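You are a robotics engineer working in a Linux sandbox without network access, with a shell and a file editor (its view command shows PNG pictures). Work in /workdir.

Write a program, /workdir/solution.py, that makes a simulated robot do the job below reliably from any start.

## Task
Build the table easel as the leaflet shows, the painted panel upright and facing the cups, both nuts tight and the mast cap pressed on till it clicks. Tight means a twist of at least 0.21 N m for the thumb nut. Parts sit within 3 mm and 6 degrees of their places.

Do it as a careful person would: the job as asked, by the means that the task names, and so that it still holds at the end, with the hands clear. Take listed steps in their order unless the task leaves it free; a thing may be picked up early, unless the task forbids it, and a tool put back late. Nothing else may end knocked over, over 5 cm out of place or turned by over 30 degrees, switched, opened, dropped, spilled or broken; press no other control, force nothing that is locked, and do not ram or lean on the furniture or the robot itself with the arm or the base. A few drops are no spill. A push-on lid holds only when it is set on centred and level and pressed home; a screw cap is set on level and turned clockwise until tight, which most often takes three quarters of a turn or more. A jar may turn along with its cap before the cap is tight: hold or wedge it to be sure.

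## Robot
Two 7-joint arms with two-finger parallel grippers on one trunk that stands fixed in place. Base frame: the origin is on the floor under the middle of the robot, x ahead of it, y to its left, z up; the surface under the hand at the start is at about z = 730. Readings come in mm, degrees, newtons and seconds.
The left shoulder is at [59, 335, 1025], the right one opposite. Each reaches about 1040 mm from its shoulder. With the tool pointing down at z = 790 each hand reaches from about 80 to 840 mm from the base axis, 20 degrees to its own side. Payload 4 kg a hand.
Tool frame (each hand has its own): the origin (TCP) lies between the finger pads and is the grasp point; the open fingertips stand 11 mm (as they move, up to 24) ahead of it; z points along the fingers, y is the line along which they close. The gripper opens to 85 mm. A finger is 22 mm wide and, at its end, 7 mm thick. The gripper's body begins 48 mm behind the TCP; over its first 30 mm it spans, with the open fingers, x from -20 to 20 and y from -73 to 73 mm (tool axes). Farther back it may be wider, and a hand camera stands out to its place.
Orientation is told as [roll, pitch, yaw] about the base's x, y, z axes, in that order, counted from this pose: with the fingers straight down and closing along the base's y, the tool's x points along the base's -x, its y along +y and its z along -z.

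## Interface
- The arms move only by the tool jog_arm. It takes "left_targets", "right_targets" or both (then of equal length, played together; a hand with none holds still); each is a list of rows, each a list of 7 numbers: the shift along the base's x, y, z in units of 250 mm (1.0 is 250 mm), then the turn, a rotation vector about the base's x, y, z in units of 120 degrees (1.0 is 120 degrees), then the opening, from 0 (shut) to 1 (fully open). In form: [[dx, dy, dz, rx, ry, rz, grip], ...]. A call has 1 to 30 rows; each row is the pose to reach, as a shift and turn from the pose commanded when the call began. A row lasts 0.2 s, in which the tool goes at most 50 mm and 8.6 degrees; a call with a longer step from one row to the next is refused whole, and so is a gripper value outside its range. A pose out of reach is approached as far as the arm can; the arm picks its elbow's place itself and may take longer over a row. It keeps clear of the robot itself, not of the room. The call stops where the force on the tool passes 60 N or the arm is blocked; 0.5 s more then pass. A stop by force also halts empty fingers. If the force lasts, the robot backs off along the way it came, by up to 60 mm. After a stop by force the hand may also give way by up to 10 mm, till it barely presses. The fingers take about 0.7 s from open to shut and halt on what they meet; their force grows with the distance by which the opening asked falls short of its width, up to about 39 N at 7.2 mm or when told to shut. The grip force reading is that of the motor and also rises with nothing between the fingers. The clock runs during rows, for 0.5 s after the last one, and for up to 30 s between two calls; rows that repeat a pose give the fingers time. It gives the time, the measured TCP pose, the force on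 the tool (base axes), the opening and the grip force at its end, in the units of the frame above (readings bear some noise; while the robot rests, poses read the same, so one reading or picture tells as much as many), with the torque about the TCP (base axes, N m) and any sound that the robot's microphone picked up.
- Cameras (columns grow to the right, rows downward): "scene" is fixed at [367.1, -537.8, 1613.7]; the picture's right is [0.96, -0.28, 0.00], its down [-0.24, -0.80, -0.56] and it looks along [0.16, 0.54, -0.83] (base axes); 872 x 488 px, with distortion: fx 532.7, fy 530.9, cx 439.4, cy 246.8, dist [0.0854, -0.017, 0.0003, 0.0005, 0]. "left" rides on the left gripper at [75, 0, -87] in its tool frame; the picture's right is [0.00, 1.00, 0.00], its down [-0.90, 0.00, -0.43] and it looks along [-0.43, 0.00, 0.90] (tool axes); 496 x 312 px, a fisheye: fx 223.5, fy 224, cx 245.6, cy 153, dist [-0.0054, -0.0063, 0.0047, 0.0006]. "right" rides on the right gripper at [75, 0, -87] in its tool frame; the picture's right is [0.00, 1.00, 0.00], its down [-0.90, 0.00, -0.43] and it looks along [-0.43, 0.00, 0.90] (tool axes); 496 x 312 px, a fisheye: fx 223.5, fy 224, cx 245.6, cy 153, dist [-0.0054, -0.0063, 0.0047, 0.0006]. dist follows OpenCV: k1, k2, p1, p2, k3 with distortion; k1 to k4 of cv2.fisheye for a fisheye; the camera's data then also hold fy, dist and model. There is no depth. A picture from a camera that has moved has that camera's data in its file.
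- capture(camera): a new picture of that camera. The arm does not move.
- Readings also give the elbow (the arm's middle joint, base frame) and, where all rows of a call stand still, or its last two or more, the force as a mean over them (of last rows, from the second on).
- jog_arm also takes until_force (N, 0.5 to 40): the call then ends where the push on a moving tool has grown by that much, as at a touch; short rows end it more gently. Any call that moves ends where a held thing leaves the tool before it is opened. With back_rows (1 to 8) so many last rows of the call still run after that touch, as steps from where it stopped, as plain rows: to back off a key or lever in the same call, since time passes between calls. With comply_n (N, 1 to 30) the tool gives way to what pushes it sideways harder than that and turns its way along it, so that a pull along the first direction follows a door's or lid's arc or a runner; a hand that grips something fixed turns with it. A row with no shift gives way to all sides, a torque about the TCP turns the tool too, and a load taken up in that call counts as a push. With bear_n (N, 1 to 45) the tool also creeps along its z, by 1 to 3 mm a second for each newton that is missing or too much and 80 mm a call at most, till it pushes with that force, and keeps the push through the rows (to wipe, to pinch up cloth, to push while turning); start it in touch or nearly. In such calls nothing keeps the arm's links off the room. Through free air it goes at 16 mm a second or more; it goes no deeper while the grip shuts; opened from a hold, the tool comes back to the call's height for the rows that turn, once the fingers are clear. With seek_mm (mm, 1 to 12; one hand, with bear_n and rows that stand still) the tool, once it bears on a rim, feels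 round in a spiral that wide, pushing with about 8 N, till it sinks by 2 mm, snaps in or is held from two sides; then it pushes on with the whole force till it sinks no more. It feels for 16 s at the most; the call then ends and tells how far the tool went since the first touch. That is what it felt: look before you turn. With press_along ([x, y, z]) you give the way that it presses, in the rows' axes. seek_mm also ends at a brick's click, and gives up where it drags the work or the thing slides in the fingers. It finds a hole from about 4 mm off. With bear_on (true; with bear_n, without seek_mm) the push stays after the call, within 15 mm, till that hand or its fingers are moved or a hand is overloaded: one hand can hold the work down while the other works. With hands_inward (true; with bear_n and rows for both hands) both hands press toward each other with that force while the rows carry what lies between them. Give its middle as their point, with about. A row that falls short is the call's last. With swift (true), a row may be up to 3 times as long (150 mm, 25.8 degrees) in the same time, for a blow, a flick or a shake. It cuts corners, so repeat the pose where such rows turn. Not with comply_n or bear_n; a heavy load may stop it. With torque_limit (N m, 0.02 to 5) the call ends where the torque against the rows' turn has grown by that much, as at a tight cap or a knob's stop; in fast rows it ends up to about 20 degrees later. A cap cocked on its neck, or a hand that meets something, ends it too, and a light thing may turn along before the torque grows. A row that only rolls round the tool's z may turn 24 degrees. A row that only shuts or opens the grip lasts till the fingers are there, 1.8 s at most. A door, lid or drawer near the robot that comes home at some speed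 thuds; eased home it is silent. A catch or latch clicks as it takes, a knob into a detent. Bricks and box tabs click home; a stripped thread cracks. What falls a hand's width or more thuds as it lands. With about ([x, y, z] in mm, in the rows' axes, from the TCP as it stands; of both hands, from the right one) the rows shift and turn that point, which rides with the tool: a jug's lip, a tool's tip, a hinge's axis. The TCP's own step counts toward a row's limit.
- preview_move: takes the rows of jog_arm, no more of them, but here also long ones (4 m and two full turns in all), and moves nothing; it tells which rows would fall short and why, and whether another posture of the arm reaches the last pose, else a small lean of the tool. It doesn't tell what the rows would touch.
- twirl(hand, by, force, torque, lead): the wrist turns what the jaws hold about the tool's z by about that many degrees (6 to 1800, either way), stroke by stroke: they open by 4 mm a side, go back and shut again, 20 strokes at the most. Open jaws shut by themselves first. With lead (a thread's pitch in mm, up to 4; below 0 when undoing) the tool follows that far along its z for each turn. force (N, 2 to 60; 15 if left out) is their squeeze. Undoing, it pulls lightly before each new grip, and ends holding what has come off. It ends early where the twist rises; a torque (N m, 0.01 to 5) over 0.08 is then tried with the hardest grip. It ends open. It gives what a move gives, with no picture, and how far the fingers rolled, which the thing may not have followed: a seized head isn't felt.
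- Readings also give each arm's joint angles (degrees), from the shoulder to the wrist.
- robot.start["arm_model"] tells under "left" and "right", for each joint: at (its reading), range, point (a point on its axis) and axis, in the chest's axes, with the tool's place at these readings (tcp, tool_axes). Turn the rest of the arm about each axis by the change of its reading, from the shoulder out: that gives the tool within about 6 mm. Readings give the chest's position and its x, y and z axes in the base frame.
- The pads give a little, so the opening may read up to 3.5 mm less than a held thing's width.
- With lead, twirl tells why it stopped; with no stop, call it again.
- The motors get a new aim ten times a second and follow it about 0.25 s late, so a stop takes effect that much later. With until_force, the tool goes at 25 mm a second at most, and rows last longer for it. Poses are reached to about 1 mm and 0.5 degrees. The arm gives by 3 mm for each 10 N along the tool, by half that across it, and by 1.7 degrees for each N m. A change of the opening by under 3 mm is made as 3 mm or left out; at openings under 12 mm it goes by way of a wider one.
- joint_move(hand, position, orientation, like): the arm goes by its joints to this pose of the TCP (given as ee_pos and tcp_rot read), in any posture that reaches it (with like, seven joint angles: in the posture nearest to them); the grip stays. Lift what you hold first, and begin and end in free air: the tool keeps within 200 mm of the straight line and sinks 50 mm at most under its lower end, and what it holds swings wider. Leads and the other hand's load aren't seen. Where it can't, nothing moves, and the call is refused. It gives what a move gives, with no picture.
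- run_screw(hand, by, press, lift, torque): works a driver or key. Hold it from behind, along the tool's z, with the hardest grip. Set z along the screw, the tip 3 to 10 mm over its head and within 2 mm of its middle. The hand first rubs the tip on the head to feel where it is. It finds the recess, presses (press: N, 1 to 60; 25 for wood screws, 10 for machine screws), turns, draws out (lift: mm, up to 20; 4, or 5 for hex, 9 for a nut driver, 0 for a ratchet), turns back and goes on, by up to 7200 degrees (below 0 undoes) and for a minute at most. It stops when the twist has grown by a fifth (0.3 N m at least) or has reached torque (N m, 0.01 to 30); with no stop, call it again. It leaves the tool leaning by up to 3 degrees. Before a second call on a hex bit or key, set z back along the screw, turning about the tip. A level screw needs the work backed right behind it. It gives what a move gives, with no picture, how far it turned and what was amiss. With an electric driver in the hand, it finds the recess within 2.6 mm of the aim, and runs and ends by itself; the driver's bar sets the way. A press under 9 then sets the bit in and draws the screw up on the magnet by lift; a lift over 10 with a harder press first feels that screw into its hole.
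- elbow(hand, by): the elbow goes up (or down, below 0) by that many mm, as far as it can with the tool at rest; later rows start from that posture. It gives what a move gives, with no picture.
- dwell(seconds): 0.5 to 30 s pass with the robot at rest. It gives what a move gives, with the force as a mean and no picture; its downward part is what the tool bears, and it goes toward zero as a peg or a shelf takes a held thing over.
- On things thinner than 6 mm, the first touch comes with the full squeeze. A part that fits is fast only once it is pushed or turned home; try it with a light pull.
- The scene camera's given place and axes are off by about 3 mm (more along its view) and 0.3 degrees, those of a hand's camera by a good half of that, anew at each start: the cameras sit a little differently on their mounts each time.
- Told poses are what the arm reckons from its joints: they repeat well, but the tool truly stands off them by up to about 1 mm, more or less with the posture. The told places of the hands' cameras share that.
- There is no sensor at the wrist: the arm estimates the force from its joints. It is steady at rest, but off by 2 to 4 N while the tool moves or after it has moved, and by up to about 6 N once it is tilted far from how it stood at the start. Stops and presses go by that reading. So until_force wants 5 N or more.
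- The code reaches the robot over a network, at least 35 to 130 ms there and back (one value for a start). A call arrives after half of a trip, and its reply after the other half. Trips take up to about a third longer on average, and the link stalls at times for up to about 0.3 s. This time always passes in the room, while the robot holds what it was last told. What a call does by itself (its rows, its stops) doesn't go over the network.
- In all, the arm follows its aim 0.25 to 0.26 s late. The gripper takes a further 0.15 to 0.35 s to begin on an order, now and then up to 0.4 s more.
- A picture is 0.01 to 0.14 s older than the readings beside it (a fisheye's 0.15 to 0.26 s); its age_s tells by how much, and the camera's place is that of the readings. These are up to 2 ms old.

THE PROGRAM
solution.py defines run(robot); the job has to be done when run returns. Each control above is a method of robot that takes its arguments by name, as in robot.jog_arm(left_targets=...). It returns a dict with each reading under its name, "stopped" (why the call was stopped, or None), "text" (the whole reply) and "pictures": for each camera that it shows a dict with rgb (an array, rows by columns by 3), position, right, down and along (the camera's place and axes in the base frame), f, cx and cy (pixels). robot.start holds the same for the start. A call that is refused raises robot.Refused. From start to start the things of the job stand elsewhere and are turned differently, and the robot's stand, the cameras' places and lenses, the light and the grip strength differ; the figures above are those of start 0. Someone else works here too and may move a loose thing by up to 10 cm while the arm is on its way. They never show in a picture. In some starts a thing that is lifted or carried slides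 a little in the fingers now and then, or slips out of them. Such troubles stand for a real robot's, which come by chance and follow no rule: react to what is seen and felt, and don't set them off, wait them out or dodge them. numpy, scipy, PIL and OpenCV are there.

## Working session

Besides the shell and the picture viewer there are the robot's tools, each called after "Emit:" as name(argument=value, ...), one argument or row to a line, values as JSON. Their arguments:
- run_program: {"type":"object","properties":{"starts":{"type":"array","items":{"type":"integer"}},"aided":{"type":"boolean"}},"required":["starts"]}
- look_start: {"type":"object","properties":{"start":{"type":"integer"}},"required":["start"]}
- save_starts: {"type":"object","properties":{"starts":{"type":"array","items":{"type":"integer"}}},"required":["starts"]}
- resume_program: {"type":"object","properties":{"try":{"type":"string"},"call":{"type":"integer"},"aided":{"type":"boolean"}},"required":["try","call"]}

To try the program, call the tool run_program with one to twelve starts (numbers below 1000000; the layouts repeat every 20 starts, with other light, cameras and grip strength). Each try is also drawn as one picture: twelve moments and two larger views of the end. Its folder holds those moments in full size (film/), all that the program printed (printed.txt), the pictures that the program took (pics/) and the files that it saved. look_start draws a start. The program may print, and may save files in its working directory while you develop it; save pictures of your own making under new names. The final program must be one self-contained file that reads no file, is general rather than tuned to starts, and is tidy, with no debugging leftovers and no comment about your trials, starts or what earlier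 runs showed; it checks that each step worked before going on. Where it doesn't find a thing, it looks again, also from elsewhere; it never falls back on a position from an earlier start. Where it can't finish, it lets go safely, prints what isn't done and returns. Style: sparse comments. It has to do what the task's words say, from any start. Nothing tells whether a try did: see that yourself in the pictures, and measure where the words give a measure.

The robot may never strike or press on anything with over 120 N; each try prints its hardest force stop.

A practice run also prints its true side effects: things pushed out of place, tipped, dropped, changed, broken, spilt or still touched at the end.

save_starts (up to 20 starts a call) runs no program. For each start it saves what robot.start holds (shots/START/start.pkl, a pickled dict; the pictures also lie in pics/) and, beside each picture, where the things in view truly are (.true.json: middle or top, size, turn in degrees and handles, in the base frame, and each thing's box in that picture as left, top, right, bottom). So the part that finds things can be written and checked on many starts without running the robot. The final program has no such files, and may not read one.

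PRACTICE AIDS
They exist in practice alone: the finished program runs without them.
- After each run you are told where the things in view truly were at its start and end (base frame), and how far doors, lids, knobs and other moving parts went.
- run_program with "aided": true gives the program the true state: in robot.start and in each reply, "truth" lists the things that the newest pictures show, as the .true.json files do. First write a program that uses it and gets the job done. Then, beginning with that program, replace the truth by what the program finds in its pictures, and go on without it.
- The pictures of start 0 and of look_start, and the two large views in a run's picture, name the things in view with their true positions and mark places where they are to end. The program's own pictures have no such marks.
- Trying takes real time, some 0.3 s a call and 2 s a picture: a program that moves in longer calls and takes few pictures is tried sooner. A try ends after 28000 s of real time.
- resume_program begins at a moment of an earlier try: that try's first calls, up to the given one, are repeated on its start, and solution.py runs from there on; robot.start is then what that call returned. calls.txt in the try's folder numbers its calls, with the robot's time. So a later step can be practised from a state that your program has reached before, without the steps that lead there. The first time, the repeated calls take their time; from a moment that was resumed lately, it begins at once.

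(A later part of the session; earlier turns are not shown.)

```bash
cd /workdir && cat src/i_job.py
```

```text
# ---------------------------------------------------------------- building

# The leaflet's steps: a part, and on which side of the easel it goes.
STEPS = [(kind, side) for kind, sides in (
    ('upright', SIDES), ('peg', SIDES), ('ledge', [0]), ('rail', [0]), ('washer', SIDES), ('nut', SIDES), ('mast', [0]),
    ('peg', [0]), ('panel', [0]), ('clamp', [0]), ('cap', [0]), ('cup', SIDES)) for side in sides]
SEARCH = [np.zeros(3)] + [n * r for r, k in ((.7, 4), (1.4, 6), (2.2, 9)) for n in circle(k)[np.argsort(np.arange(k) % 3, kind='stable')]]
PECKS = (0, .6, -.6, 1.2, -1.2, .3, -.3, .9, -.9, 1.7, -1.7)
# The thread's pitch, the height of a tight nut on its post, and more turning than it takes to get there.
PITCH, SEAT, RUN = 1.2, 172., 2900.
TWIST = .25
# How far the parts that take a peg give way under a push.
GIVE = {'upright': 2., 'rail': 9.}
# Sharp-edged fits go in corner first: the corner, the tilt, where it starts beside its place and how far past that it is drawn.
CORNERS = {
    'ledge': ((-10.5, 0, 0), (0, -15, 0), (-2, 2.5, 0), (2, 0, 0)),
    'mast': ((-4.2, 7.7, -21), (-10, -14, 0), (2, -2.5, 0), (-2.5, 1.2, 0)),
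    'clamp': ((-7.5, 11.5, 0), (-8, -10, 0), (-1.5, 1.5, 0), (2.5, -1.2, 0)),
    'cup': ((-19, 0, 4), (0, -8, 0), (2.2, 0, 0), (-.4, 0, 0)),
}
# How deep that corner is when the tilted part rests on the rim.
DIPS = {'ledge': 5.4, 'mast': 1.8, 'clamp': 2.3}


class Misfit(Exception):
    """A part does not go in, or its place is not to be seen."""


class Reversed(Exception):
    """A cup or the cap turns out to lie the other way round."""


class Site:
    """Where a part first meets its place (entry), where it is let go (handed), where it ends, and what guides it.

    Over the last `lead` mm before its entry it is already between other parts.
    """

    def __init__(self, kind, entry, final, guides, lead=0., rest=0.):
        self.kind, self.entry, self.final, self.guides, self.lead = kind, entry, final, guides, lead
        self.way = unit(final[:3, 3] - entry[:3, 3])
        self.handed = shifted(final, -self.way * rest)
        self.corner, self.tilt, self.aside, self.past = np.array(CORNERS.get(kind, np.zeros((4, 3)))) @ entry[:3, :3].T
        self.track = [self.before(lead + (12 if rest else 22)), self.before(3), self.before(-16 if kind == 'ledge' else -4), self.handed]
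        if kind == 'panel':
            self.track.insert(0, shifted(self.track[0], entry[:3, 0] * -45))

    def before(self, distance, aside=0.):
        # The ledge keeps what tilt its play allows, which spares the arm's reach.
        tilts = ((-100, -85, -18, -10, -6, -3.5), (0, .07, .07, .25, .45, 1)) if self.kind == 'ledge' else ((-3.5, -2), (0, 1))
        T = turned(self.entry, self.tilt * np.interp(distance, *tilts), self.entry[:3, 3] + self.corner)
        return shifted(T, aside - self.way * distance)

    def depth(self, T):
        """How far a part's leading corner has gone in."""
        return self.way @ (place(T, self.corner @ self.entry[:3, :3]) - self.entry[:3, 3] - self.corner)

    def short(self, thing):
        """How far a held part still has to go."""
        return self.way @ (self.handed[:3, 3] - thing.T[:3, 3])

    def meets(self, thing):
        """Whether a part is in line with its place, and close to it or in it."""
        return norm(cross(thing.T[:3, 3] - self.entry[:3, 3], self.way)) < 12 and self.depth(thing.T) > -self.lead - 30


class Builder(Rig):
    def site(self, kind, side):
        def on(thing, at, depth, R=LEVEL, **more):
            final = thing.T @ pose(at, R)
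            return Site(kind, final @ pose(Z * depth), final, [thing], **more)

        def across(height):
            a, b = (place(post.T, Z * height) for post in posts)
            return pose((a + b) / 2, swing(Y, (b - a) * [1, 1, 0]))

        posts = [self.fitted.get(('upright', s)) for s in SIDES]
        post, ledge, rail, mast = (self.fitted.get(key) for key in (('upright', side), ('ledge', 0), ('rail', 0), ('mast', 0)))
        if kind == 'upright':
            return on(self.base, (0, side * POST, 0), 20)
        if kind == 'peg':
            return on(post, (-10, 0, 32), -30, LYING) if side else on(rail, (13, 0, 13.2), -30, LYING.T, rest=14)
        if kind == 'ledge':
            return Site(kind, across(146), across(35.5), posts, 38)
        if kind == 'rail':
            return Site(kind, across(184), across(146), posts)
        if kind in ('washer', 'nut'):
            guides = [post, rail] + [self.fitted.get(('washer', side))] * (kind == 'nut')
            return Site(kind, *[pose(place(post.T, Z * z)) for z in (184, 171 if kind == 'washer' else 179)], guides)
        if kind == 'mast':
            return on(rail, (0, 0, 22), 21)
        if kind == 'panel':
            return on(ledge, (-21.5, 0, 10), 10, lead=10)
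        if kind == 'clamp':
            return on(mast, (0, 0, 28), 28, lead=9)
        if kind == 'cap':
            return on(mast, (0, 0, 56), 9)
        # A cup's bottom has play; only its wall, which begins higher up, fits closely.
        return on(self.base, (-80, side * 36, -8), 4, lead=4)

    def loose(self, kind):
        return [t for t in self.things if t.kind == kind and t not in self.fitted.values()]

    # ------------------------------------------------------------ keeping track

    def follow_easel(self, views, guides=()):
        """Brings the easel, and then the parts that are to guide the next one, in line with the pictures. False if it is not there."""
        parts = [self.base, *self.fitted.values()]
        poses, level = [part.T for part in parts], shifted(self.base.T, Z * (MAT + 26 - self.base.T[2, 3]))
        update(self.base, views, self.things, doubt((.7, .7, .3), (.01, .01, .2)), doubt((4., 4., .3), (.01, .01, 2.)), level, parts[1:])
        if not self.shown(parts, views[-1:]):
            for part, T in zip(parts, poses):
                part.T = T
            return False
        for thing in sorted(guides, key=lambda t: t.kind == 'upright'):
            R, step = thing.T[:3, :3], next((k for k, t in self.fitted.items() if t is thing), None)
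            if thing.kind == 'upright':
                self.follow_post(step[1], views)
            elif thing.kind == 'mast':
                foot = R @ (-Z * 10 - thing.shape.middle)
                update(thing, views, self.things, doubt((.6, .6, .25), (.6, .8, .6), R, foot),
                       doubt((1., 1., .3), (1., 1.2, 1.2), R, foot), self.site(*step).final)
            elif thing.kind == 'peg':
                update(thing, views, self.things, doubt((.4, .4, 1.), .5, R), doubt((.4, .4, 8.), 2., R),
                       self.site(*step).final, jumps=[thing.T @ pose(Z * -d) for d in (5, 10, 15)])
            elif thing.kind == 'panel':
                self.follow_lean(thing, views, self.things)
            elif step:
                update(thing, views, self.things, doubt((.8, .8, .25), (.25, .25, .4)), doubt((2.5, 2.5, .4), (.7, .7, 1.)))
        return True

    def follow_post(self, side, views):
        """Measures how an upright leans. Its stud is hard to see, but keeps to the holes of what has been put over it."""
        post, due = self.fitted['upright', side], self.site('upright', side).final
        holes = [place(self.fitted[k].T, p) for k, p in ((('rail', 0), (0, side * POST, 22)), (('washer', side), Z)) if k in self.fitted]
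        foot, lean = place(due, -Z * 10), .35 if holes else 1.2
        if holes:
            post.T = due = turned(due, rotvec(swing(due[:3, 2], np.mean(holes, 0) - foot)), foot)
        near, far = (doubt((d, d, .15), turn, due[:3, :3], foot - post.middle) for d, turn in ((.4, (.3, .3, 1.)), (.6, (lean, lean, 1.5))))
        update(post, views, self.things, near, far, due)

    def shown(self, things, views):
        """False if the pictures should show the things well and do not."""
        shown = due = 0
        for thing in things:
            fit, others = Thing(thing.kind, thing.T), [t for t in self.things if t is not thing]
            refine(fit, views, others, (3, 2, 1.5), doubt(.7, .5))
            shown, due = support(fit, views, others) + (shown, due)
        log('   shown', things[0].kind, round(shown), round(due)) if shown < .5 * due else None  # dev
        return shown > .44 * due - 15

    def review(self):
        """Looks the easel over from two sides, and finds it again if it has been moved."""
        parts, views = [self.base, *self.fitted.values()], []
        for _ in range(2):
            views += filter(None, [self.vantage(place(self.base.T, [-30, 0, 60]), 300, views)])
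        if views and not self.follow_easel(views, parts[1:]):
            others = [t for t in self.things if t not in parts]
            x, y, _ = self.base.middle
            found = landmark(Chart(views, (x - 260, x + 260), (y - 300, y + 300), others, 5.), 'base', others, np.arange(-60, 61, 3.))
            change = found.T @ inv(self.base.T) if found else np.eye(4)
            for part in parts:
                part.T = squared(change @ part.T)
            self.follow_easel(views, parts[1:])
        self.note('review', views, parts)  # dev
        return views

    def follow_lean(self, panel, views, others):
        """Measures how the panel leans on its foot, and where it stands if the pictures show its face."""
        foot, (normal, across, _) = panel.T[:3, 3], panel.T[:3, :3].T
        facing = abs(unit(views[-1].T[:3, 3] - panel.middle) @ normal) > .45
        near, far = (doubt((d, d * (1 + 2 * facing), .4), (.3, lean, .7), panel.T[:3, :3], foot - panel.middle)
                     for d, lean in ((.7, 1.), (1.5, 5.)))
        jumps = [turned(righted(panel.T), across * a) for a in (-5, -2.5, 0, 2.5, 5)]
        update(panel, views, others, near, far, jumps=jumps + [shifted(panel.T, across * 4 * s) for s in SIDES if facing])

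    def face(self, panel):
        """Measures the easel with a picture of the panel's painted side, and gives that picture."""
        side = unit(-panel.T[:3, 0] - Y * .25 * sum(arm.side for arm in self.arms if arm.thing))
        view = self.vantage(panel.middle - Z * 30, 290, side=side)
        return view if view and self.follow_easel([view], [self.fitted['ledge', 0]]) else None

    def watch(self, arm):
        """The hand that holds the panel sees only its edge, so the other one looks how it hangs."""
        panel, R = arm.thing, arm.at[:3, :3]
        view = self.face(panel)
        if view:
            pinch = place(arm.at, Z * 15)
            near, far = (doubt((d, 1., d), (.3, turn, .3), R, pinch - panel.middle) for d, turn in ((1.5, 1.), (4., 7.)))
            was = panel.T  # dev
            for _ in range(3):
                jumps = [turned(panel.T, R[:, 1] * a, pinch) for a in (-16, -8, -4, 4, 8, 16)]
                moved = update(panel, [view], self.things, near, far, jumps=jumps)
                slide = offset(inv(arm.at) @ panel.T, arm.hold, place(inv(panel.T), pinch)) * [1, 0, 1, 0, 1, 0]
                if not moved and abs(slide[4]) < 1 and abs(R[2] @ slide[:3]) < 1.8:
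                    break
                arm.hold = arm.seat = nudged(arm.hold, slide, Z * 15)
                panel.T = arm.at @ arm.hold
            self.note('watch', [view], [panel, self.fitted['ledge', 0]], offset(panel.T, was, panel.shape.middle).round(1))  # dev
        self.park(self.other(arm))

    def follow_load(self, arm, view, slide=3., jolted=False):
        """Measures how the part sits in the fingers. A jolt is likely to have turned it there."""
        thing, R = arm.thing, arm.at[:3, :3]
        pinch = place(arm.at, Z * (tip(arm.plan.grip.width) - 6))
        # The hand's own camera cannot tell how a peg or a washer tilts.
        tilt = 1. if thing.kind in ('peg', 'washer') else 7.
        near = doubt((.5, .2, .5), (.3, 3. if jolted else .6, .3), R, pinch - thing.middle)
        far = doubt((slide, .2, slide), (.4, tilt, .5), R, pinch - thing.middle)
        jumps = [turned(thing.T, R[:, 1] * a, pinch) for a in (-18, -8, 8, 18) if tilt > 1]
        jumps += [shifted(thing.T, R @ n[[0, 2, 1]]) for n in (*circle(4) * 5, *circle(8) * 9) if slide > 1]
        old, hold = arm.glimpse

        def credible(T):
            stayed, moved = (resemblance(thing.kind, old, old.tool @ hold, view, P) for P in (arm.at @ hold, T))
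            log('   slip? %.2f %.2f' % (stayed, moved), offset(T, arm.at @ hold, thing.shape.middle).round(1))  # dev
            return stayed < max(.25, moved - .12) and thing.kind not in ('washer', 'panel')

        slipped = update(thing, [view], self.things, near, far, arm.at @ arm.seat, jumps=jumps, credible=credible)
        arm.hold = inv(arm.at) @ thing.T
        arm.glimpse = view, arm.hold
        if slipped or jolted:
            arm.seat = arm.hold

    # ------------------------------------------------------------ taking and letting go

    def confirm(self, thing, view):
        """Makes sure that a thing is still there, and measures its place once more."""
        seen, others = Thing(thing.kind, thing.T), [t for t in self.things if t is not thing]
        tilt = .3 if levelled(thing, others) else 2.
        if thing.kind == 'panel':
            self.follow_lean(seen, [view], others)
        else:
            update(seen, [view], others, doubt((1., 1., .4), (tilt, tilt, 1.5)), doubt((4., 4., .4), (tilt, tilt, 6.)))
        if support(seen, [view], others)[1] > 40 and merit(seen, [view], others) < .33:
            self.note('not there', [view], [thing])  # dev
            raise Astray
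        if thing.kind == 'cap' and hollowness(seen, [view]) < -.6:
            self.note('reversed', [view], [thing])  # dev
            thing.T, thing.views, thing.fallen, thing.checked = upended(seen), [view], True, False
            raise Reversed
        was = thing.T  # dev
        thing.T = seen.T
        self.note('take', [view], [thing], offset(thing.T, was, thing.shape.middle).round(1))  # dev

    def seize(self, thing, way):
        arm, grip = way.arm, way.grip
        self.use(arm)
        arm.grip = way.gapes[0]
        tool = thing.T @ way.taken
        self.reach(arm, backed(tool), [tool, lifted(arm, thing, tool)])
        self.confirm(thing, self.look(arm))
        if thing.kind == 'panel':
            thing.T = righted(thing.T, .2)
        tool = thing.T @ way.taken
        self.move(arm, backed(tool, 22))
        # A washer that lies flat offers so little edge that the fingertips have to brush the ground.
        sink = 1.6 * (thing.kind == 'washer' and thing.T[2, 3] < ground(thing.middle, self.things, .1) + 2)
        if self.push(arm, shifted(tool, -Z * sink)) and gap(arm.at, tool)[0] > 2.5:
            log('   blocked', gap(arm.at, tool), arm.force)  # dev
            self.move(arm, backed(tool))
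            raise Astray
        before = offset(arm.at, tool, np.zeros(3))[:3]  # dev
        self.jaws(arm, max(grip.width - 4, 0) if thing.kind == 'cup' else 0)
        log('   grip', arm.opening, round(grip.width, 1), offset(arm.at, tool, np.zeros(3)), before)  # dev
< truncated lines 268-806 >
...T[:3, 3])

    def reseat(self, side):
        """Pushes a peg back in with a corner of the shut fingers, which also fits under the ledge."""
        peg, corners = self.fitted['peg', side], np.array(list(itertools.product((-11, 11), (-8.5, 8.5), [tip(3)])))

        def tool(R):
            site = self.site('peg', side)
            ahead = corners @ R.T @ site.way
            corner = corners[ahead > ahead.max() - 1].mean(0)
            return pose(place(site.final, -Z * 13.4) - Z * 4.5 - R @ corner, R), site.way

        room, options, run_up = self.room(None, peg), [], max(14, self.proud(side) + 6)
        for arm, a, b in itertools.product(self.arms, range(-60, 61, 15), (-70, -63, -56) if side else (0, 180)):
            R = self.base.T[:3, :3] @ (rot(Z * a) @ rot(Y * b) @ rot(Z * 180) if side else rot(X * a) @ rot(Z * b)) @ DOWN
            options.append((strain(arm, tool(R)[0]) + abs(a) / 15 + 4 * (peg.middle[1] * arm.side < -60), arm, R))
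        for cost, arm, R in sorted(options, key=lambda option: option[0]):
            touch, way = tool(R)
            ready = shifted(touch, -way * run_up)
            if cost < np.inf and room.admits(hand_balls(3), chain([backed(ready), ready, shifted(touch, way * 2)], 5), 1.5):
                self.use(arm)
                self.jaws(arm, 3)
                if self.travel(arm, backed(ready), [ready, shifted(touch, way * 8)]):
                    break
        else:
            log('   no reseat')  # dev
            return
        view, guide = self.look(arm), self.site('peg', side).guides[0]
        if self.follow_easel([view], [guide]):
            touch, way = tool(R)
            ready = shifted(touch, -way * run_up)
            self.move(arm, ready)
            self.push(arm, shifted(touch, way * GIVE[guide.kind]), 8, 2)
            peg.T = self.site('peg', side).final
            log('   reseat', arm.name, R[:, 2].round(2), bool(self.reply['stopped']), offset(arm.at, touch, np.zeros(3))[:3], arm.force)  # dev
            self.feel(arm, ready, 15)
            self.jog({arm: between(arm.aim, withdrawn(arm, arm.aim))})
            self.note('reseated', [view, self.look(arm)], [peg])  # dev

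    def overhead(self, point, lean, yaws):
        """The arms, the nearer first, with tool axes that lean so far toward the shoulder over a point."""
        for arm in sorted(self.arms, key=lambda a: norm(a.shoulder - point)):
            inward = unit((arm.shoulder - point) * [1, 1, 0])
            axes = [rot(cross(Z, inward) * lean) @ swing(-X, inward) @ rot(Z * yaw) @ DOWN for yaw in yaws]
            if arm.stretch(pose(point + Z * 20, axes[0])) < REACH:
                yield from ((arm, R) for R in axes)

    def press(self, cap):
        """Presses the cap home with the fingertips."""
        top = place(cap.T, Z * sum(cap.shape.dome))
        for arm, R in itertools.chain(*(self.overhead(top + Z * 15, lean, (0, 180)) for lean in range(0, 36, 7))):
            tool = pose(top - R[:, 2] * tip(3), R)
            self.use(arm)
            if self.travel(arm, shifted(tool, Z * 30), [tool]):
                break
        else:
            raise Failed('the cap is out of reach')
        self.jaws(arm, 3)
        for force in (15, 28, 40):
            self.move(arm, shifted(tool, Z * 10))
            self.feel(arm, shifted(tool, -Z * 20), force, 2.5)
            log('   pressed', arm.at[2, 3] - tool[2, 3], arm.force)  # dev
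            if 'snap' in self.heard:
                break
        self.move(arm, arm.within_reach(shifted(tool, Z * 40)))
        self.note('pressed', [self.look(arm)], [cap])  # dev
        if 'snap' not in self.heard:
            self.faults.append('the cap has not clicked')
        return True

    def true_up(self, panel):
        """Checks how the panel stands under the clamp, and corrects it."""
        for tries_left in (2, 1, 0):
            view = self.face(panel)
            if view:
                self.follow_lean(panel, [view], self.things)
            final = self.site('panel', 0).final
            miss = panel.middle - place(final, panel.shape.middle)
            self.note('faced', [view] * bool(view), [panel, self.fitted['ledge', 0]], miss)  # dev
            if norm(miss[:2] * [1, 1.3]) < 2.1 or not tries_left or not self.nudge(panel, final[:3, 1] @ miss):
                break
        if norm(miss[:2]) > 3:
            self.faults.append('the panel stands askew')

    def nudge(self, panel, aside):
        """Pinches the clamped panel, which stands so far aside, and leads it to its place. Tells whether it could."""
        final, room = self.site('panel', 0).final, self.room(None, panel)
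        options = [(strain(arm, final @ grip.T) + grip.cost, arm, grip) for arm in self.arms for grip in grips('panel')]
        for cost, arm, grip in sorted(options, key=lambda option: option[0]):
            tool = final @ grip.T
            if cost < np.inf and room.admits(hand_balls(22), [backed(tool, d) for d in range(0, 60, 10)], 4):
                self.use(arm)
                arm.grip = 22
                if self.travel(arm, backed(tool), [tool]):
                    break
        else:
            return False
        self.follow_easel([self.look(arm)])
        final = self.site('panel', 0).final
        tool = shifted(final, final[:3, 1] * aside) @ grip.T
        self.move(arm, backed(tool, 22))
        if not self.push(arm, tool) or gap(arm.at, tool)[0] < 2.5:
            self.jaws(arm, 0)
            # Held quite plumb, it would tip the mast back.
            final = turned(final, final[:3, 1] * -1)
            self.move(arm, final @ grip.T, touching=True)
            log('   nudged', arm.name, arm.opening, arm.force, arm.moment)  # dev
            self.jaws(arm, 22)
            panel.T = final
        self.jog({arm: between(arm.aim, withdrawn(arm, arm.aim))})
        return True

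    # ------------------------------------------------------------ the nuts

    def stroke(self, arm, q, tool, nut, degrees):
        """The poses of a turn about the nut's axis, as far as the arm can follow them, and the last posture."""
        upright = angle(tool[:3, 2], -Z) < 1
        axis, about = (-tool[:3, 2], tool[:3, 3]) if upright else (Z, nut.middle)
        n = int(np.ceil(abs(degrees) / (23 if upright else 8)))
        poses = [shifted(turned(tool, axis * a, about), Z * PITCH * a / 360) for a in np.arange(1, n + 1) * -degrees / n]
        room, balls = self.room(arm, nut), hand_balls(38)
        postures = arm.follow(q, list(itertools.takewhile(lambda T: arm.stretch(T) < REACH - 2 and room.admits(balls, [T]), poses)))
        postures = list(itertools.takewhile(lambda p: arm.slack(p) > min(7, arm.slack(q) - .5), postures))
        return poses[:len(postures)], postures[-1] if postures else q

    def turn(self, arm, nut, degrees, torque=.3):
        """Turns the held nut clockwise. Tells how far it went and whether it stopped at the torque."""
        poses = self.stroke(arm, arm.q, arm.aim, nut, degrees)[0]
        if not poses:
            return 0., False
        steps = [arm.aim] + poses
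        before = arm.moment  # dev
        stopped = self.jog({arm: poses}, True, torque_limit=torque)
        k = min(range(len(steps)), key=lambda i: gap(steps[i], arm.at)[1])
        went = k * gap(*steps[:2])[1]
        log('   turn %.0f of %.0f' % (went, len(poses) * gap(*steps[:2])[1]), bool(stopped), before, arm.moment, arm.force, arm.at[:3, 3], arm.opening)  # dev
        return went, bool(stopped)

    def wrench(self, nut):
        """The arm, its first pose and the length of the longest strokes with which it can turn a nut."""
        for lean, sweep in ((0, 300), (0, 200), (7, 160), (7, 120), (14, 120), (14, 90), (21, 90), (21, 60), (28, 60)):
            for arm, R in self.overhead(nut.middle, lean, (0, 180) if lean else range(0, 360, 20)):
                tool = turned(pose(place(nut.T, Z * 8.5) - R[:, 2] * (tip(27) - 4), R), Z * sweep / 2, nut.middle)
                q = arm.route(arm.q, arm.aim, backed(tool, 25), hand_balls(38), self.room(arm, nut), [tool])[1]
                if q is not None and len(self.stroke(arm, q, tool, nut, sweep)[0]) * (8 if lean else 23) >= sweep:
                    log('   wrench', arm.name, lean, sweep)  # dev
                    return arm, tool, sweep
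        raise Failed('a nut is out of reach')

    def tighten(self, nut, post):
        """Runs a nut down stroke by stroke, and goes on till the hardest grip turns it no farther."""
        self.use(min(self.arms, key=lambda a: norm(a.shoulder - nut.middle)))
        arm, first, sweep = self.wrench(nut)
        self.use(arm)
        arm.grip, total, stops = 38, 0., 0
        self.reach(arm, backed(first, 25))
        self.push(arm, first)
        for _ in range(70):
            self.jaws(arm, 0)
            went, stopped = self.turn(arm, nut, sweep)
            total, stops = total + went, stops + 1 if stopped and went < 100 else 0
            sink = min(PITCH * went / 360, nut.T[2, 3] - post.T[2, 3] - SEAT)
            nut.T, first = shifted(nut.T, -Z * sink), shifted(first, -Z * sink)
            self.jaws(arm, 38)
            back = self.stroke(arm, arm.q, arm.aim, nut, -went)[0]
            self.jog({arm: [shifted(T, Z * (first[2, 3] - T[2, 3])) for T in back] + [first]})
            if total > RUN or stops > (1 if total > .7 * RUN else 5):
                break
        nut.T = shifted(nut.T, Z * (post.T[2, 3] + SEAT - nut.T[2, 3]))
        if not self.snug(arm, nut, sweep):
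            self.faults.append('a nut was not felt to be tight')
        self.jog({arm: between(arm.aim, withdrawn(arm, arm.aim))})
        self.note('tight', [self.look(arm)], [nut], total)  # dev
        return True

    def snug(self, arm, nut, sweep):
        """Gives a nut its last twist. Tells whether that was felt."""
        if angle(arm.aim[:3, 2], -Z) < 1:
            self.jog({arm: self.stroke(arm, arm.q, arm.aim, nut, sweep / 2)[0] or [arm.aim]})
            for _ in range(12):
                reply = self.robot.twirl(hand=arm.name, by=120, force=60, torque=TWIST)
                self.read(reply)
                arm.aim = arm.at
                log('   twirl', [l for l in reply['text'].split('\n') if l.startswith(('fingers', 'strokes', 'stopped'))])  # dev
                if 'twist' in (reply['stopped'] or ''):
                    self.jaws(arm, 38)
                    return True
            self.jaws(arm, 38)
            return False
        first, felt = arm.aim, 0
        for _ in range(8):
            self.jaws(arm, 0)
            went, stopped = self.turn(arm, nut, min(sweep, 64), TWIST)
            self.jaws(arm, 38)
            self.jog({arm: self.stroke(arm, arm.q, arm.aim, nut, -went)[0] + [first]})
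            felt += stopped
            if felt > 2:
                return True
        return False

    def draw_near(self):
        """Draws a base that stands at the end of the arms' reach a little closer, by its two recesses."""
        base, way = self.base, -self.base.T[:3, 0]
        if all(min(arm.stretch(pose(place(base.T, [0, s * POST, 200]), DOWN)) for arm in self.arms) < REACH for s in SIDES):
            return
        room, hull = Room([t for t in self.things if t not in (self.mat, base)]), place(base.T, base.shape.hull + Z * 9)
        shift = max(itertools.takewhile(lambda d: not d or not room.touches(hull + way * d, np.full(len(hull), 8.)), range(0, 41, 5)))
        hook = pose((-80, 0, tip(65) - 5), DOWN)
        arm = min(self.arms, key=lambda a: a.stretch(base.T @ hook))
        self.use(arm)
        arm.grip = 65
        if shift > 10 and self.travel(arm, backed(base.T @ hook), [base.T @ hook]):
            self.follow_easel([self.look(arm)])
            tool = base.T @ hook
            self.move(arm, backed(tool, 15))
            if not self.push(arm, tool):
                self.feel(arm, shifted(tool, way * (shift + 9)), 20)
                base.T = shifted(base.T, way * max(way @ (arm.at[:3, 3] - tool[:3, 3]) - 9, 0))
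                self.move(arm, shifted(arm.aim, -way * 5))
            self.move(arm, backed(arm.aim))
            self.review()

    def prepare(self):
        """Fetches the parts that would be hard to reach behind the finished easel."""
        for thing in list(self.things):
            x, y, _ = place(inv(self.base.T), thing.middle)
            if thing.kind in KIT and x > 40 and abs(y) < 190:
                with contextlib.suppress(Failed):
                    self.persist(self.restage, lambda: thing)

    def build(self):
        self.survey()
        for thing in self.things:
            thing.views = self.views
        self.note('survey', self.views[2:], [])  # dev
        self.views = []
        self.prepare()
        self.draw_near()
        for step in STEPS:
            if step[0] in SKIP or step in SKIP: continue  # dev
            self.fit(step)
            self.views = []
            for side in SIDES if step[0] == 'cap' else ():
                self.spare(self.reseat, side)
        self.spare(self.true_up, self.fitted['panel', 0])
        views = self.review()
        for thing in self.fitted.values():
            if not self.shown([thing], views) and not self.present(thing, views[-1]):
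                self.faults.append(f'the {thing.kind} is not seen in its place')
            elif thing.kind == 'cup' and openness(thing, views) < -.4:
                self.faults.append('a cup stands upside down')
            if thing.kind == 'cup': log('   open %.2f' % openness(thing, views))  # dev

    def leave(self):
        """Puts down what is still held and takes the hands away."""
        for arm in self.arms if self.mat else ():
            for action in (self.put_back, self.escape):
                with contextlib.suppress(Failed, Astray, self.robot.Refused):
                    if arm.thing:
                        action(arm)
            with contextlib.suppress(Failed, self.robot.Refused):
                self.park(arm)


def describe(way, start, final):  # dev
    def one(T): return '(z%s x%s s%.0f)' % (T[:3, 2].round(1), T[:3, 0].round(1), way.arm.stretch(T))  # dev
    return ' '.join([way.arm.name, 'w%g' % way.grip.width, str(way.grip.spot), 'c%.1f' % way.grip.cost, one(start @ way.taken), one(final @ way.given), str(np.round(way.gapes))])  # dev
# dev
# dev
SKIP = ()  # dev
def run(robot):
    exec(open('/workdir/trial.py').read(), globals(), dict(robot=robot))  # dev
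    builder = Builder(robot)
    try:
        builder.build()
    except Exception as reason:
        log('EXC', __import__('traceback').format_exc())  # dev
        left = dict.fromkeys(kind for kind, side in STEPS if (kind, side) not in builder.fitted)
        builder.faults.append(f'{reason}; still to fit: {", ".join(left) or "nothing"}')
    builder.leave()
    log('END', builder.reply['t'], builder.faults)  # dev
    for fault in builder.faults:
        print('Not done:', fault)
```

```bash
cd /workdir && sed -n 266,560p src/i_job.py
```

```text
        self.jaws(arm, max(grip.width - 4, 0) if thing.kind == 'cup' else 0)
        log('   grip', arm.opening, round(grip.width, 1), offset(arm.at, tool, np.zeros(3)), before)  # dev
        if not max(grip.width - 4, arm.grip + 1.5) < arm.opening < grip.width + 2.5:
            self.jaws(arm, way.gapes[0])
            self.move(arm, backed(tool))
            raise Astray
        # The fingers centre a part and square it up, but leave it as it was along the pads.
        miss = offset(inv(tool) @ arm.at, np.eye(4), np.zeros(3)) * [1, 0, 1, 0, 1, 0]
        arm.thing, arm.plan, arm.hold = thing, way, inv(way.given @ pose(miss[:3], rot(miss[3:])))
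        arm.seat, arm.source, arm.glimpse = arm.hold, arm.at @ arm.hold, (self.look(arm), arm.hold)
        if thing.kind == 'cup': log('   open %.2f' % openness(thing, self.views[-2:]))  # dev
        if thing.kind == 'cup' and openness(thing, self.views[-2:]) < -.4:
            self.escape(arm)
            thing.T = upended(thing)
            raise Reversed

    def take(self, thing, way):
        arm = way.arm
        self.seize(thing, way)
        if thing.kind == 'panel':
            self.move(arm, freed(thing, arm.aim))
        self.jog({arm: between(arm.aim, lifted(arm, thing, arm.aim), 6 if thing.kind == 'panel' else 16)})

    def let_go(self, arm, site=None):
        thing, arm.thing = arm.thing, None
        thing.views = []
        self.jaws(arm, arm.plan.gapes[1])
        if site and site.kind == 'peg':
            self.shove(arm, thing, site)
        self.jog({arm: between(arm.aim, withdrawn(arm, arm.aim))})

    def escape(self, arm):
        """Opens the hand and backs it out into free air."""
        room = self.room(arm)
        arm.thing.fallen, arm.thing = True, None
        self.jaws(arm, arm.plan.gapes[1])
        out = -arm.aim[:3, 2]
        ways = [out, unit(out + Z), Z, unit(Z - X), -X]
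        way = next((w for w in ways if room.admits(self.balls(arm), [shifted(arm.aim, w * d) for d in (15, 30, 50)], -1)), out)
        self.feel(arm, arm.within_reach(shifted(arm.aim, way * 50), REACH, 262), 15, 8)

    def set_down(self, arm, final):
        thing = arm.thing
        self.reach(arm, shifted(final, Z * 35) @ inv(arm.hold), [final @ inv(arm.hold)])
        view = self.look(arm)
        self.follow_load(arm, view)
        self.note('stage', [view], [thing])  # dev
        self.bring(arm, shifted(final, Z * 8))
        self.push(arm, shifted(final, -Z * .5) @ inv(arm.hold), 6, 2)
        thing.T = final
        self.let_go(arm)

    def put_back(self, arm):
        """Sets the held part down where it came from or, if that is off the mat or fails, on the open mat."""
        thing, arm.plan.gapes = arm.thing, [arm.plan.gapes[0]] * 2
        foot = np.r_[place(arm.source, thing.shape.middle)[:2], place(arm.source, thing.shape.hull)[:, 2].min()]
        spots = [foot] + [np.r_[place(T, thing.shape.middle)[:2], MAT] for T in self.stages(thing)[:5] if thing.kind != 'panel']
        if foot[2] < MAT - 6:
            spots.append(spots.pop(0))
        for final in (shifted(arm.source, spot - foot) for spot in spots):
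            with contextlib.suppress(Blocked):
                self.set_down(arm, final)
            if not arm.thing:
                thing.fallen |= thing.kind in ROUND
                return
        raise Blocked(f'the {thing.kind} could not be set down')

    def clutter(self, thing):
        return Solids.join(t.shape.bulk.moved(t.T) for t in self.things if t not in (thing, self.mat))

    def stages(self, thing):
        """Poses on free spots of the mat in which a part may be easier to take, the likelier ones first."""
        spots = place(self.mat.T, grid((-135, 136), (-390, 391), 15, 0.).reshape(-1, 3))
        spots, solids = spots[place(inv(self.base.T), spots)[:, 0] < 0], self.clutter(thing)
        free = np.minimum(solids.distance(spots + Z * 5).min(1), solids.distance(spots + Z * 100).min(1) - 40)
        spots, free = spots[free > 25], free[free > 25]
        spots = spots[np.argsort(np.abs(spots[:, 1]) / 4 + np.abs(spots[:, 0] - 480) / 3 - np.minimum(free, 70) * 3)]
        rests = [usual_rest(thing.kind)]
        if thing.T[2, :3] @ rests[0][2] < .6:
            rests += [LYING] if thing.kind in ROUND else [rot((X if thing.kind == 'clamp' else Y) * s * 90) for s in SIDES]
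        hull, options = spread(thing.shape.hull, 60), []
        for (n, rest), yaw in itertools.product(enumerate(rests), (0, 90, 180, 270)):
            R, chosen = rot(Z * yaw) @ rest, []
            for spot in spots if yaw == 0 or thing.kind not in ROUND or n else ():
                if len(chosen) < 5 and all(norm(spot - p) > 80 for p in chosen):
                    T = pose(spot - R @ thing.shape.middle * [1, 1, 0] - Z * (thing.shape.hull @ R[2]).min(), R)
                    if solids.distance(place(T, hull)).min() > 8:
                        options.append((3 * n + len(chosen), T))
                        chosen.append(spot)
        return [T for _, T in sorted(options, key=lambda option: option[0])]

    def restage(self, thing, track=None):
        """Puts a part down elsewhere, or another way up, so that it can be taken for its place."""
        if thing.kind == 'panel':
            raise Failed('there is no way to take the panel')
        room = self.room(None, thing)
        stages = [T for T in self.stages(thing) if T[2, :3] @ usual_rest(thing.kind)[2] < .9
                  or not track or plan(self.arms, room, Thing(thing.kind, T), track, 12)]
        # A tilted part that cannot be taken square is taken a little askew.
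        up = max(np.vstack([thing.T[:3, :3].T, -thing.T[:3, :3].T]), key=lambda axis: axis[2])
        askew = Thing(thing.kind, turned(thing.T, rotvec(swing(up, Z)) / 2, thing.middle))
        for like, final in itertools.product([thing, askew][:1 + (angle(up, Z) > 8)], stages):
            way = plan(self.arms, room, like, [shifted(final, Z * 35), final], 12)
            if way:
                way.taken = inv(thing.T) @ like.T @ way.taken
                log('restage', thing.kind, describe(way, thing.T, final))  # dev
                self.take(thing, way)
                self.set_down(way.arm, final)
                thing.fallen |= thing.kind == 'peg'
                self.inspect(thing, 1)
                return True
        self.budge(thing, stages)
        thing.fallen = True
        self.recover(thing)
        return True

    def slides(self, thing):
        """Low, straight ways on which a part gets out onto the open mat, as three shifts each, the best first."""
        room, solids, hull, options = self.room(None, thing), self.clutter(thing), place(thing.T, spread(thing.shape.hull, 90)), []
        for length, way in itertools.product((30, 60, 100, 150, 210), [rot(Z * a) @ self.base.T[:3, 0] for a in range(0, 360, 30)]):
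            shift = way * length + Z * (MAT - hull[:, 2].min())
            free = min(solids.distance(hull + shift).min(), solids.distance(hull + shift + Z * 100).min() - 35, 40)
            steps = np.arange(0, length + 1, 5)
            for rise in (3, 14, 30) if free > 15 and ground(hull + shift, [self.mat], .1).min() > MAT - 1 else ():
                if room.admits(np.c_[hull, np.zeros(len(hull))], [pose(Z * rise + way * d) for d in steps], np.minimum(steps / 15 - 2, 1.5)):
                    options.append((length / 10 + rise / 3 - free, [Z * rise, Z * rise + way * length, shift]))
                    break
        return [slide for _, slide in sorted(options, key=lambda option: option[0])]

    def budge(self, thing, stages):
        """Holds a part wherever the fingers fit. One in the open is turned over, one in a tight spot is slid out."""
        room, options = self.room(None, thing), pinches(thing)
        if options and (thing.kind in ROUND or self.clutter(thing).distance(place(thing.T, thing.shape.hull)).min() > 15):
            for final in (shifted(T, Z * 5) for T in stages[:12]):
                way = plan(self.arms, room, thing, [shifted(final, Z * 35), final], 12, options)
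                if way:
                    log('budge lift', thing.kind, describe(way, thing.T, final))  # dev
                    self.take(thing, way)
                    return self.set_down(way.arm, final)
        slides = self.slides(thing)
        found = plan_slide(self.arms, room, thing, slides, options) or plan_slide(self.arms, room, thing, slides, pinches(thing, 2.5))
        if not found:
            raise Failed(f'there is no way to take the {thing.kind}')
        way, path = found
        first = thing.T @ way.taken
        log('budge slide', thing.kind, describe(way, thing.T, thing.T), [T[:3, 3] - first[:3, 3] for T in path])  # dev
        self.seize(thing, way)
        for T in [way.arm.aim @ inv(first) @ T for T in path]:
            self.push(way.arm, T, 9)
        self.let_go(way.arm)

    # ------------------------------------------------------------ putting together

    def bring(self, arm, T, touching=False):
        self.move(arm, T @ inv(arm.hold), touching=touching)

    def sight(self, arm, step, views, jolted=False):
        """Measures the held part and its place, with a new picture and the earlier ones that still hold."""
        views.append(self.look(arm))
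        old, hold = self.site(*step), arm.hold  # dev
        self.follow_load(arm, views[-1], jolted=jolted)
        if not self.follow_easel(views, self.site(*step).guides):
            self.note('no easel', views[-1:], [self.base])  # dev
            raise Misfit
        site = self.site(*step)  # dev
        self.note('sight', views[-1:], [arm.thing] + site.guides, 'hold', offset(arm.hold, hold, np.zeros(3)).round(1), 'site', offset(site.entry, old.entry, np.zeros(3)).round(1))  # dev
        return self.site(*step)

    def approach(self, arm, step):
        """Carries the held part to just before its place, looking past it on the way."""
        site, views = self.site(*step), []
        tool, *then = site.track @ inv(arm.hold)
        past = shifted(tool, X * -55 if step[0] == 'ledge' else (tool[:3, 0] @ site.way * site.way - tool[:3, 0]) * 35)
        clear = self.room(arm).admits(self.balls(arm), [past] + between(past, tool, 10), 3)
        if step[0] in ('peg', 'panel') or not clear or arm.stretch(past) > REACH or not self.travel(arm, past, [tool, *then]):
            self.reach(arm, tool, then)
        if step[0] == 'panel':
            self.watch(arm)
        site = self.sight(arm, step, views)
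        if step[0] == 'panel':
            self.bring(arm, shifted(site.track[1], site.entry[:3, 0] * 2))
            site = self.sight(arm, step, views)
            self.push(arm, shifted(site.before(4), site.entry[:3, 0] * 2) @ inv(arm.hold))
            return site
        self.move(arm, site.track[0] @ inv(arm.hold), site.before(site.lead + 9) @ inv(arm.hold))
        site = self.sight(arm, step, views)
        if site.lead:
            self.feel(arm, site.before(4) @ inv(arm.hold))
        return site

    def insert(self, arm, step):
        """Brings the held part into its place. Where it catches, it is drawn back and tried a little to the side."""
        kind, site = step[0], self.approach(arm, step)
        for attempt, aside in enumerate(SEARCH[:5] if kind in (*CORNERS, 'peg') else SEARCH):
            aside = swing(Z, site.way) @ aside * (1.7 if kind in ('rail', 'washer') else 1)
            if kind == 'peg':
                self.bring(arm, site.before(3, 2 * aside))
                if all(self.probe(arm, site, depth, 2 * aside) for depth in (11, site.depth(site.handed) + 1)):
                    return
            elif kind == 'cup':
                self.bring(arm, site.before(4, aside + site.aside))
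                path = [site.before(-depth, aside + shift) @ inv(arm.hold) for depth, shift in ((2, site.aside), (2, site.past), (4.5, site.past))]
                self.jog({arm: chain([arm.aim, *path], 1.5, 1.5)}, True, until_force=8)
                log('   cup', bool(self.reply['stopped']), 'left %.1f' % site.short(arm.thing), arm.force)  # dev
                if site.short(arm.thing) < 1.5 or self.slide_home(arm, site, aside):
                    return
            elif kind in CORNERS:
                if self.angle_in(arm, step, aside):
                    site = self.site(*step)
                    if kind == 'ledge' and step not in self.redone:
                        self.lower_ledge(arm, site)
                    if self.slide_home(arm, site, 0.):
                        return
            else:
                bias = site.entry[:3, 0] * -1.2 * (kind == 'panel')
                self.bring(arm, site.before(3, aside + bias))
                goal = site.before(-3.5, aside + bias) @ inv(arm.hold)
                stopped = self.feel(arm, goal, 7, 1.5)
                if stopped and site.depth(arm.thing.T) < -2:
                    stopped = self.feel(arm, goal, 7, 1.5)
                caught = stopped or site.depth(arm.thing.T) < 1.9
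                log('   caught %.1f' % site.depth(arm.thing.T), arm.force) if caught else None  # dev
                if (not caught or site.short(arm.thing) < 5.5) and self.slide_home(arm, site, aside):
                    return
            self.draw_out(arm, site)
            if kind == 'panel':
                self.retreat(arm, step)
                site = self.approach(arm, step)
            elif attempt % 3 == 1 or kind in (*CORNERS, 'peg', 'upright'):
                site = self.sight(arm, step, [], kind == 'upright')
        raise Misfit

    def slide_home(self, arm, site, aside):
        """Pushes a part on to its seat. Tells whether it is in far enough to be let go."""
        thing, length = arm.thing, site.depth(site.handed)
        for force in (7, 10, 11, 12):
            start = site.depth(thing.T)
            depths = np.r_[np.arange(start + 4, length - 2, 5), length - .5, length + 1]
            self.jog({arm: [site.before(-d, aside) @ inv(arm.hold) for d in depths]}, True, until_force=force)
            off = thing.T[:3, 3] - site.final[:3, 3] + site.way * site.short(thing)  # dev
            log('   home', bool(self.reply['stopped']), 'left %.1f' % site.short(thing), 'off', off.round(1), arm.force, arm.moment)  # dev
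            if site.short(thing) < (5.5 if thing.kind == 'cap' else 2.5):
                return True
            if site.depth(thing.T) < 5 or force > 7 and site.depth(thing.T) < start + 3.5:
                break
            # The force reading is unsteady, so a stop is tried again.
            self.jog({arm: [shifted(arm.aim, -site.way * 1.5)]}, True)
        # A part that only binds in the fingers sinks home by itself, the rail once it is past the studs' steps.
        return site.depth(thing.T) > {'panel': 6.5, 'rail': 14}.get(thing.kind, min(6, .4 * length))

    def draw_out(self, arm, site):
        depth = max(site.depth(arm.thing.T), 0)
        clear = shifted(site.before(-2 * depth), -site.way * (2 * depth + 2))
        self.jog({arm: chain([arm.aim, clear @ inv(arm.hold), site.before(4) @ inv(arm.hold)], 5, 4)}, True)

    def retreat(self, arm, step):
        """Draws the held part back the way it came."""
        site = self.site(*step)
        for T in site.track[-3::-1]:
            if site.depth(T) < site.depth(arm.thing.T):
                self.feel(arm, T @ inv(arm.hold), 15, 5)

    def yielded(self, site, view, most):
        """How far a peg's hole has given way, by a picture."""
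        guide = site.guides[0] if site.guides[0].kind == 'rail' else self.base
        others = [t for t in self.things if t is not guide]
        fits = [Thing(guide.kind, shifted(guide.T, site.way * d)) for d in np.arange(-1, most + 2, 2)]
        for fit in fits:
            refine(fit, [view], others, (5, 3, 2, 1.5), doubt((1.5, 1.5, .4), (.5, 1.5, 1.), self.base.T[:3, :3], site.entry[:3, 3] - guide.middle))
        best = max(fits, key=lambda fit: np.dot(support(fit, [view], others), (1, -.3)))
        return site.way @ ((best.T @ inv(guide.T) @ site.entry)[:3, 3] - site.entry[:3, 3])

    def probe(self, arm, site, depth, aside):
        """Pushes a peg so far into its hole. The loose easel yields before much is felt, so a picture has to tell if it went."""
        for force in (6, 8, 9):
            before = arm.force  # dev
            stopped = self.feel(arm, site.before(-depth, aside) @ inv(arm.hold), force, 2)
            view = self.look(arm)
            given = self.yielded(site, view, min(depth, 14))
            self.note('probe', [view], [arm.thing, *site.guides], stopped, 'depth %.1f/%.1f yield %.1f' % (site.depth(arm.thing.T), depth, given), arm.force - before)  # dev
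            if site.depth(arm.thing.T) - given > depth - (7 if site.guides[0].kind == 'rail' else 4):
                return True
            if not stopped or given > 2:
                break
        return False

    def peck(self, arm, site, tilted):
        """Sets the tilted ledge down at other and other places along it, till both posts drop into its holes. Gives that shift."""
        top, centre, shift = site.depth(arm.thing.T), 0., site.aside
        for second in (False, True):
            for y in PECKS[second:]:
                depth, start, shift = site.depth(arm.thing.T) - 2.7, shift, site.aside + site.entry[:3, 1] * (centre + y - 2.5)
                self.jog({arm: [tilted(depth, start)] * 2 + [tilted(depth, shift)]}, True)
                self.feel(arm, tilted(top + 8, shift), 7, 1.5)
                top, sunk = min(top, site.depth(arm.thing.T)), site.depth(arm.thing.T) - top
```

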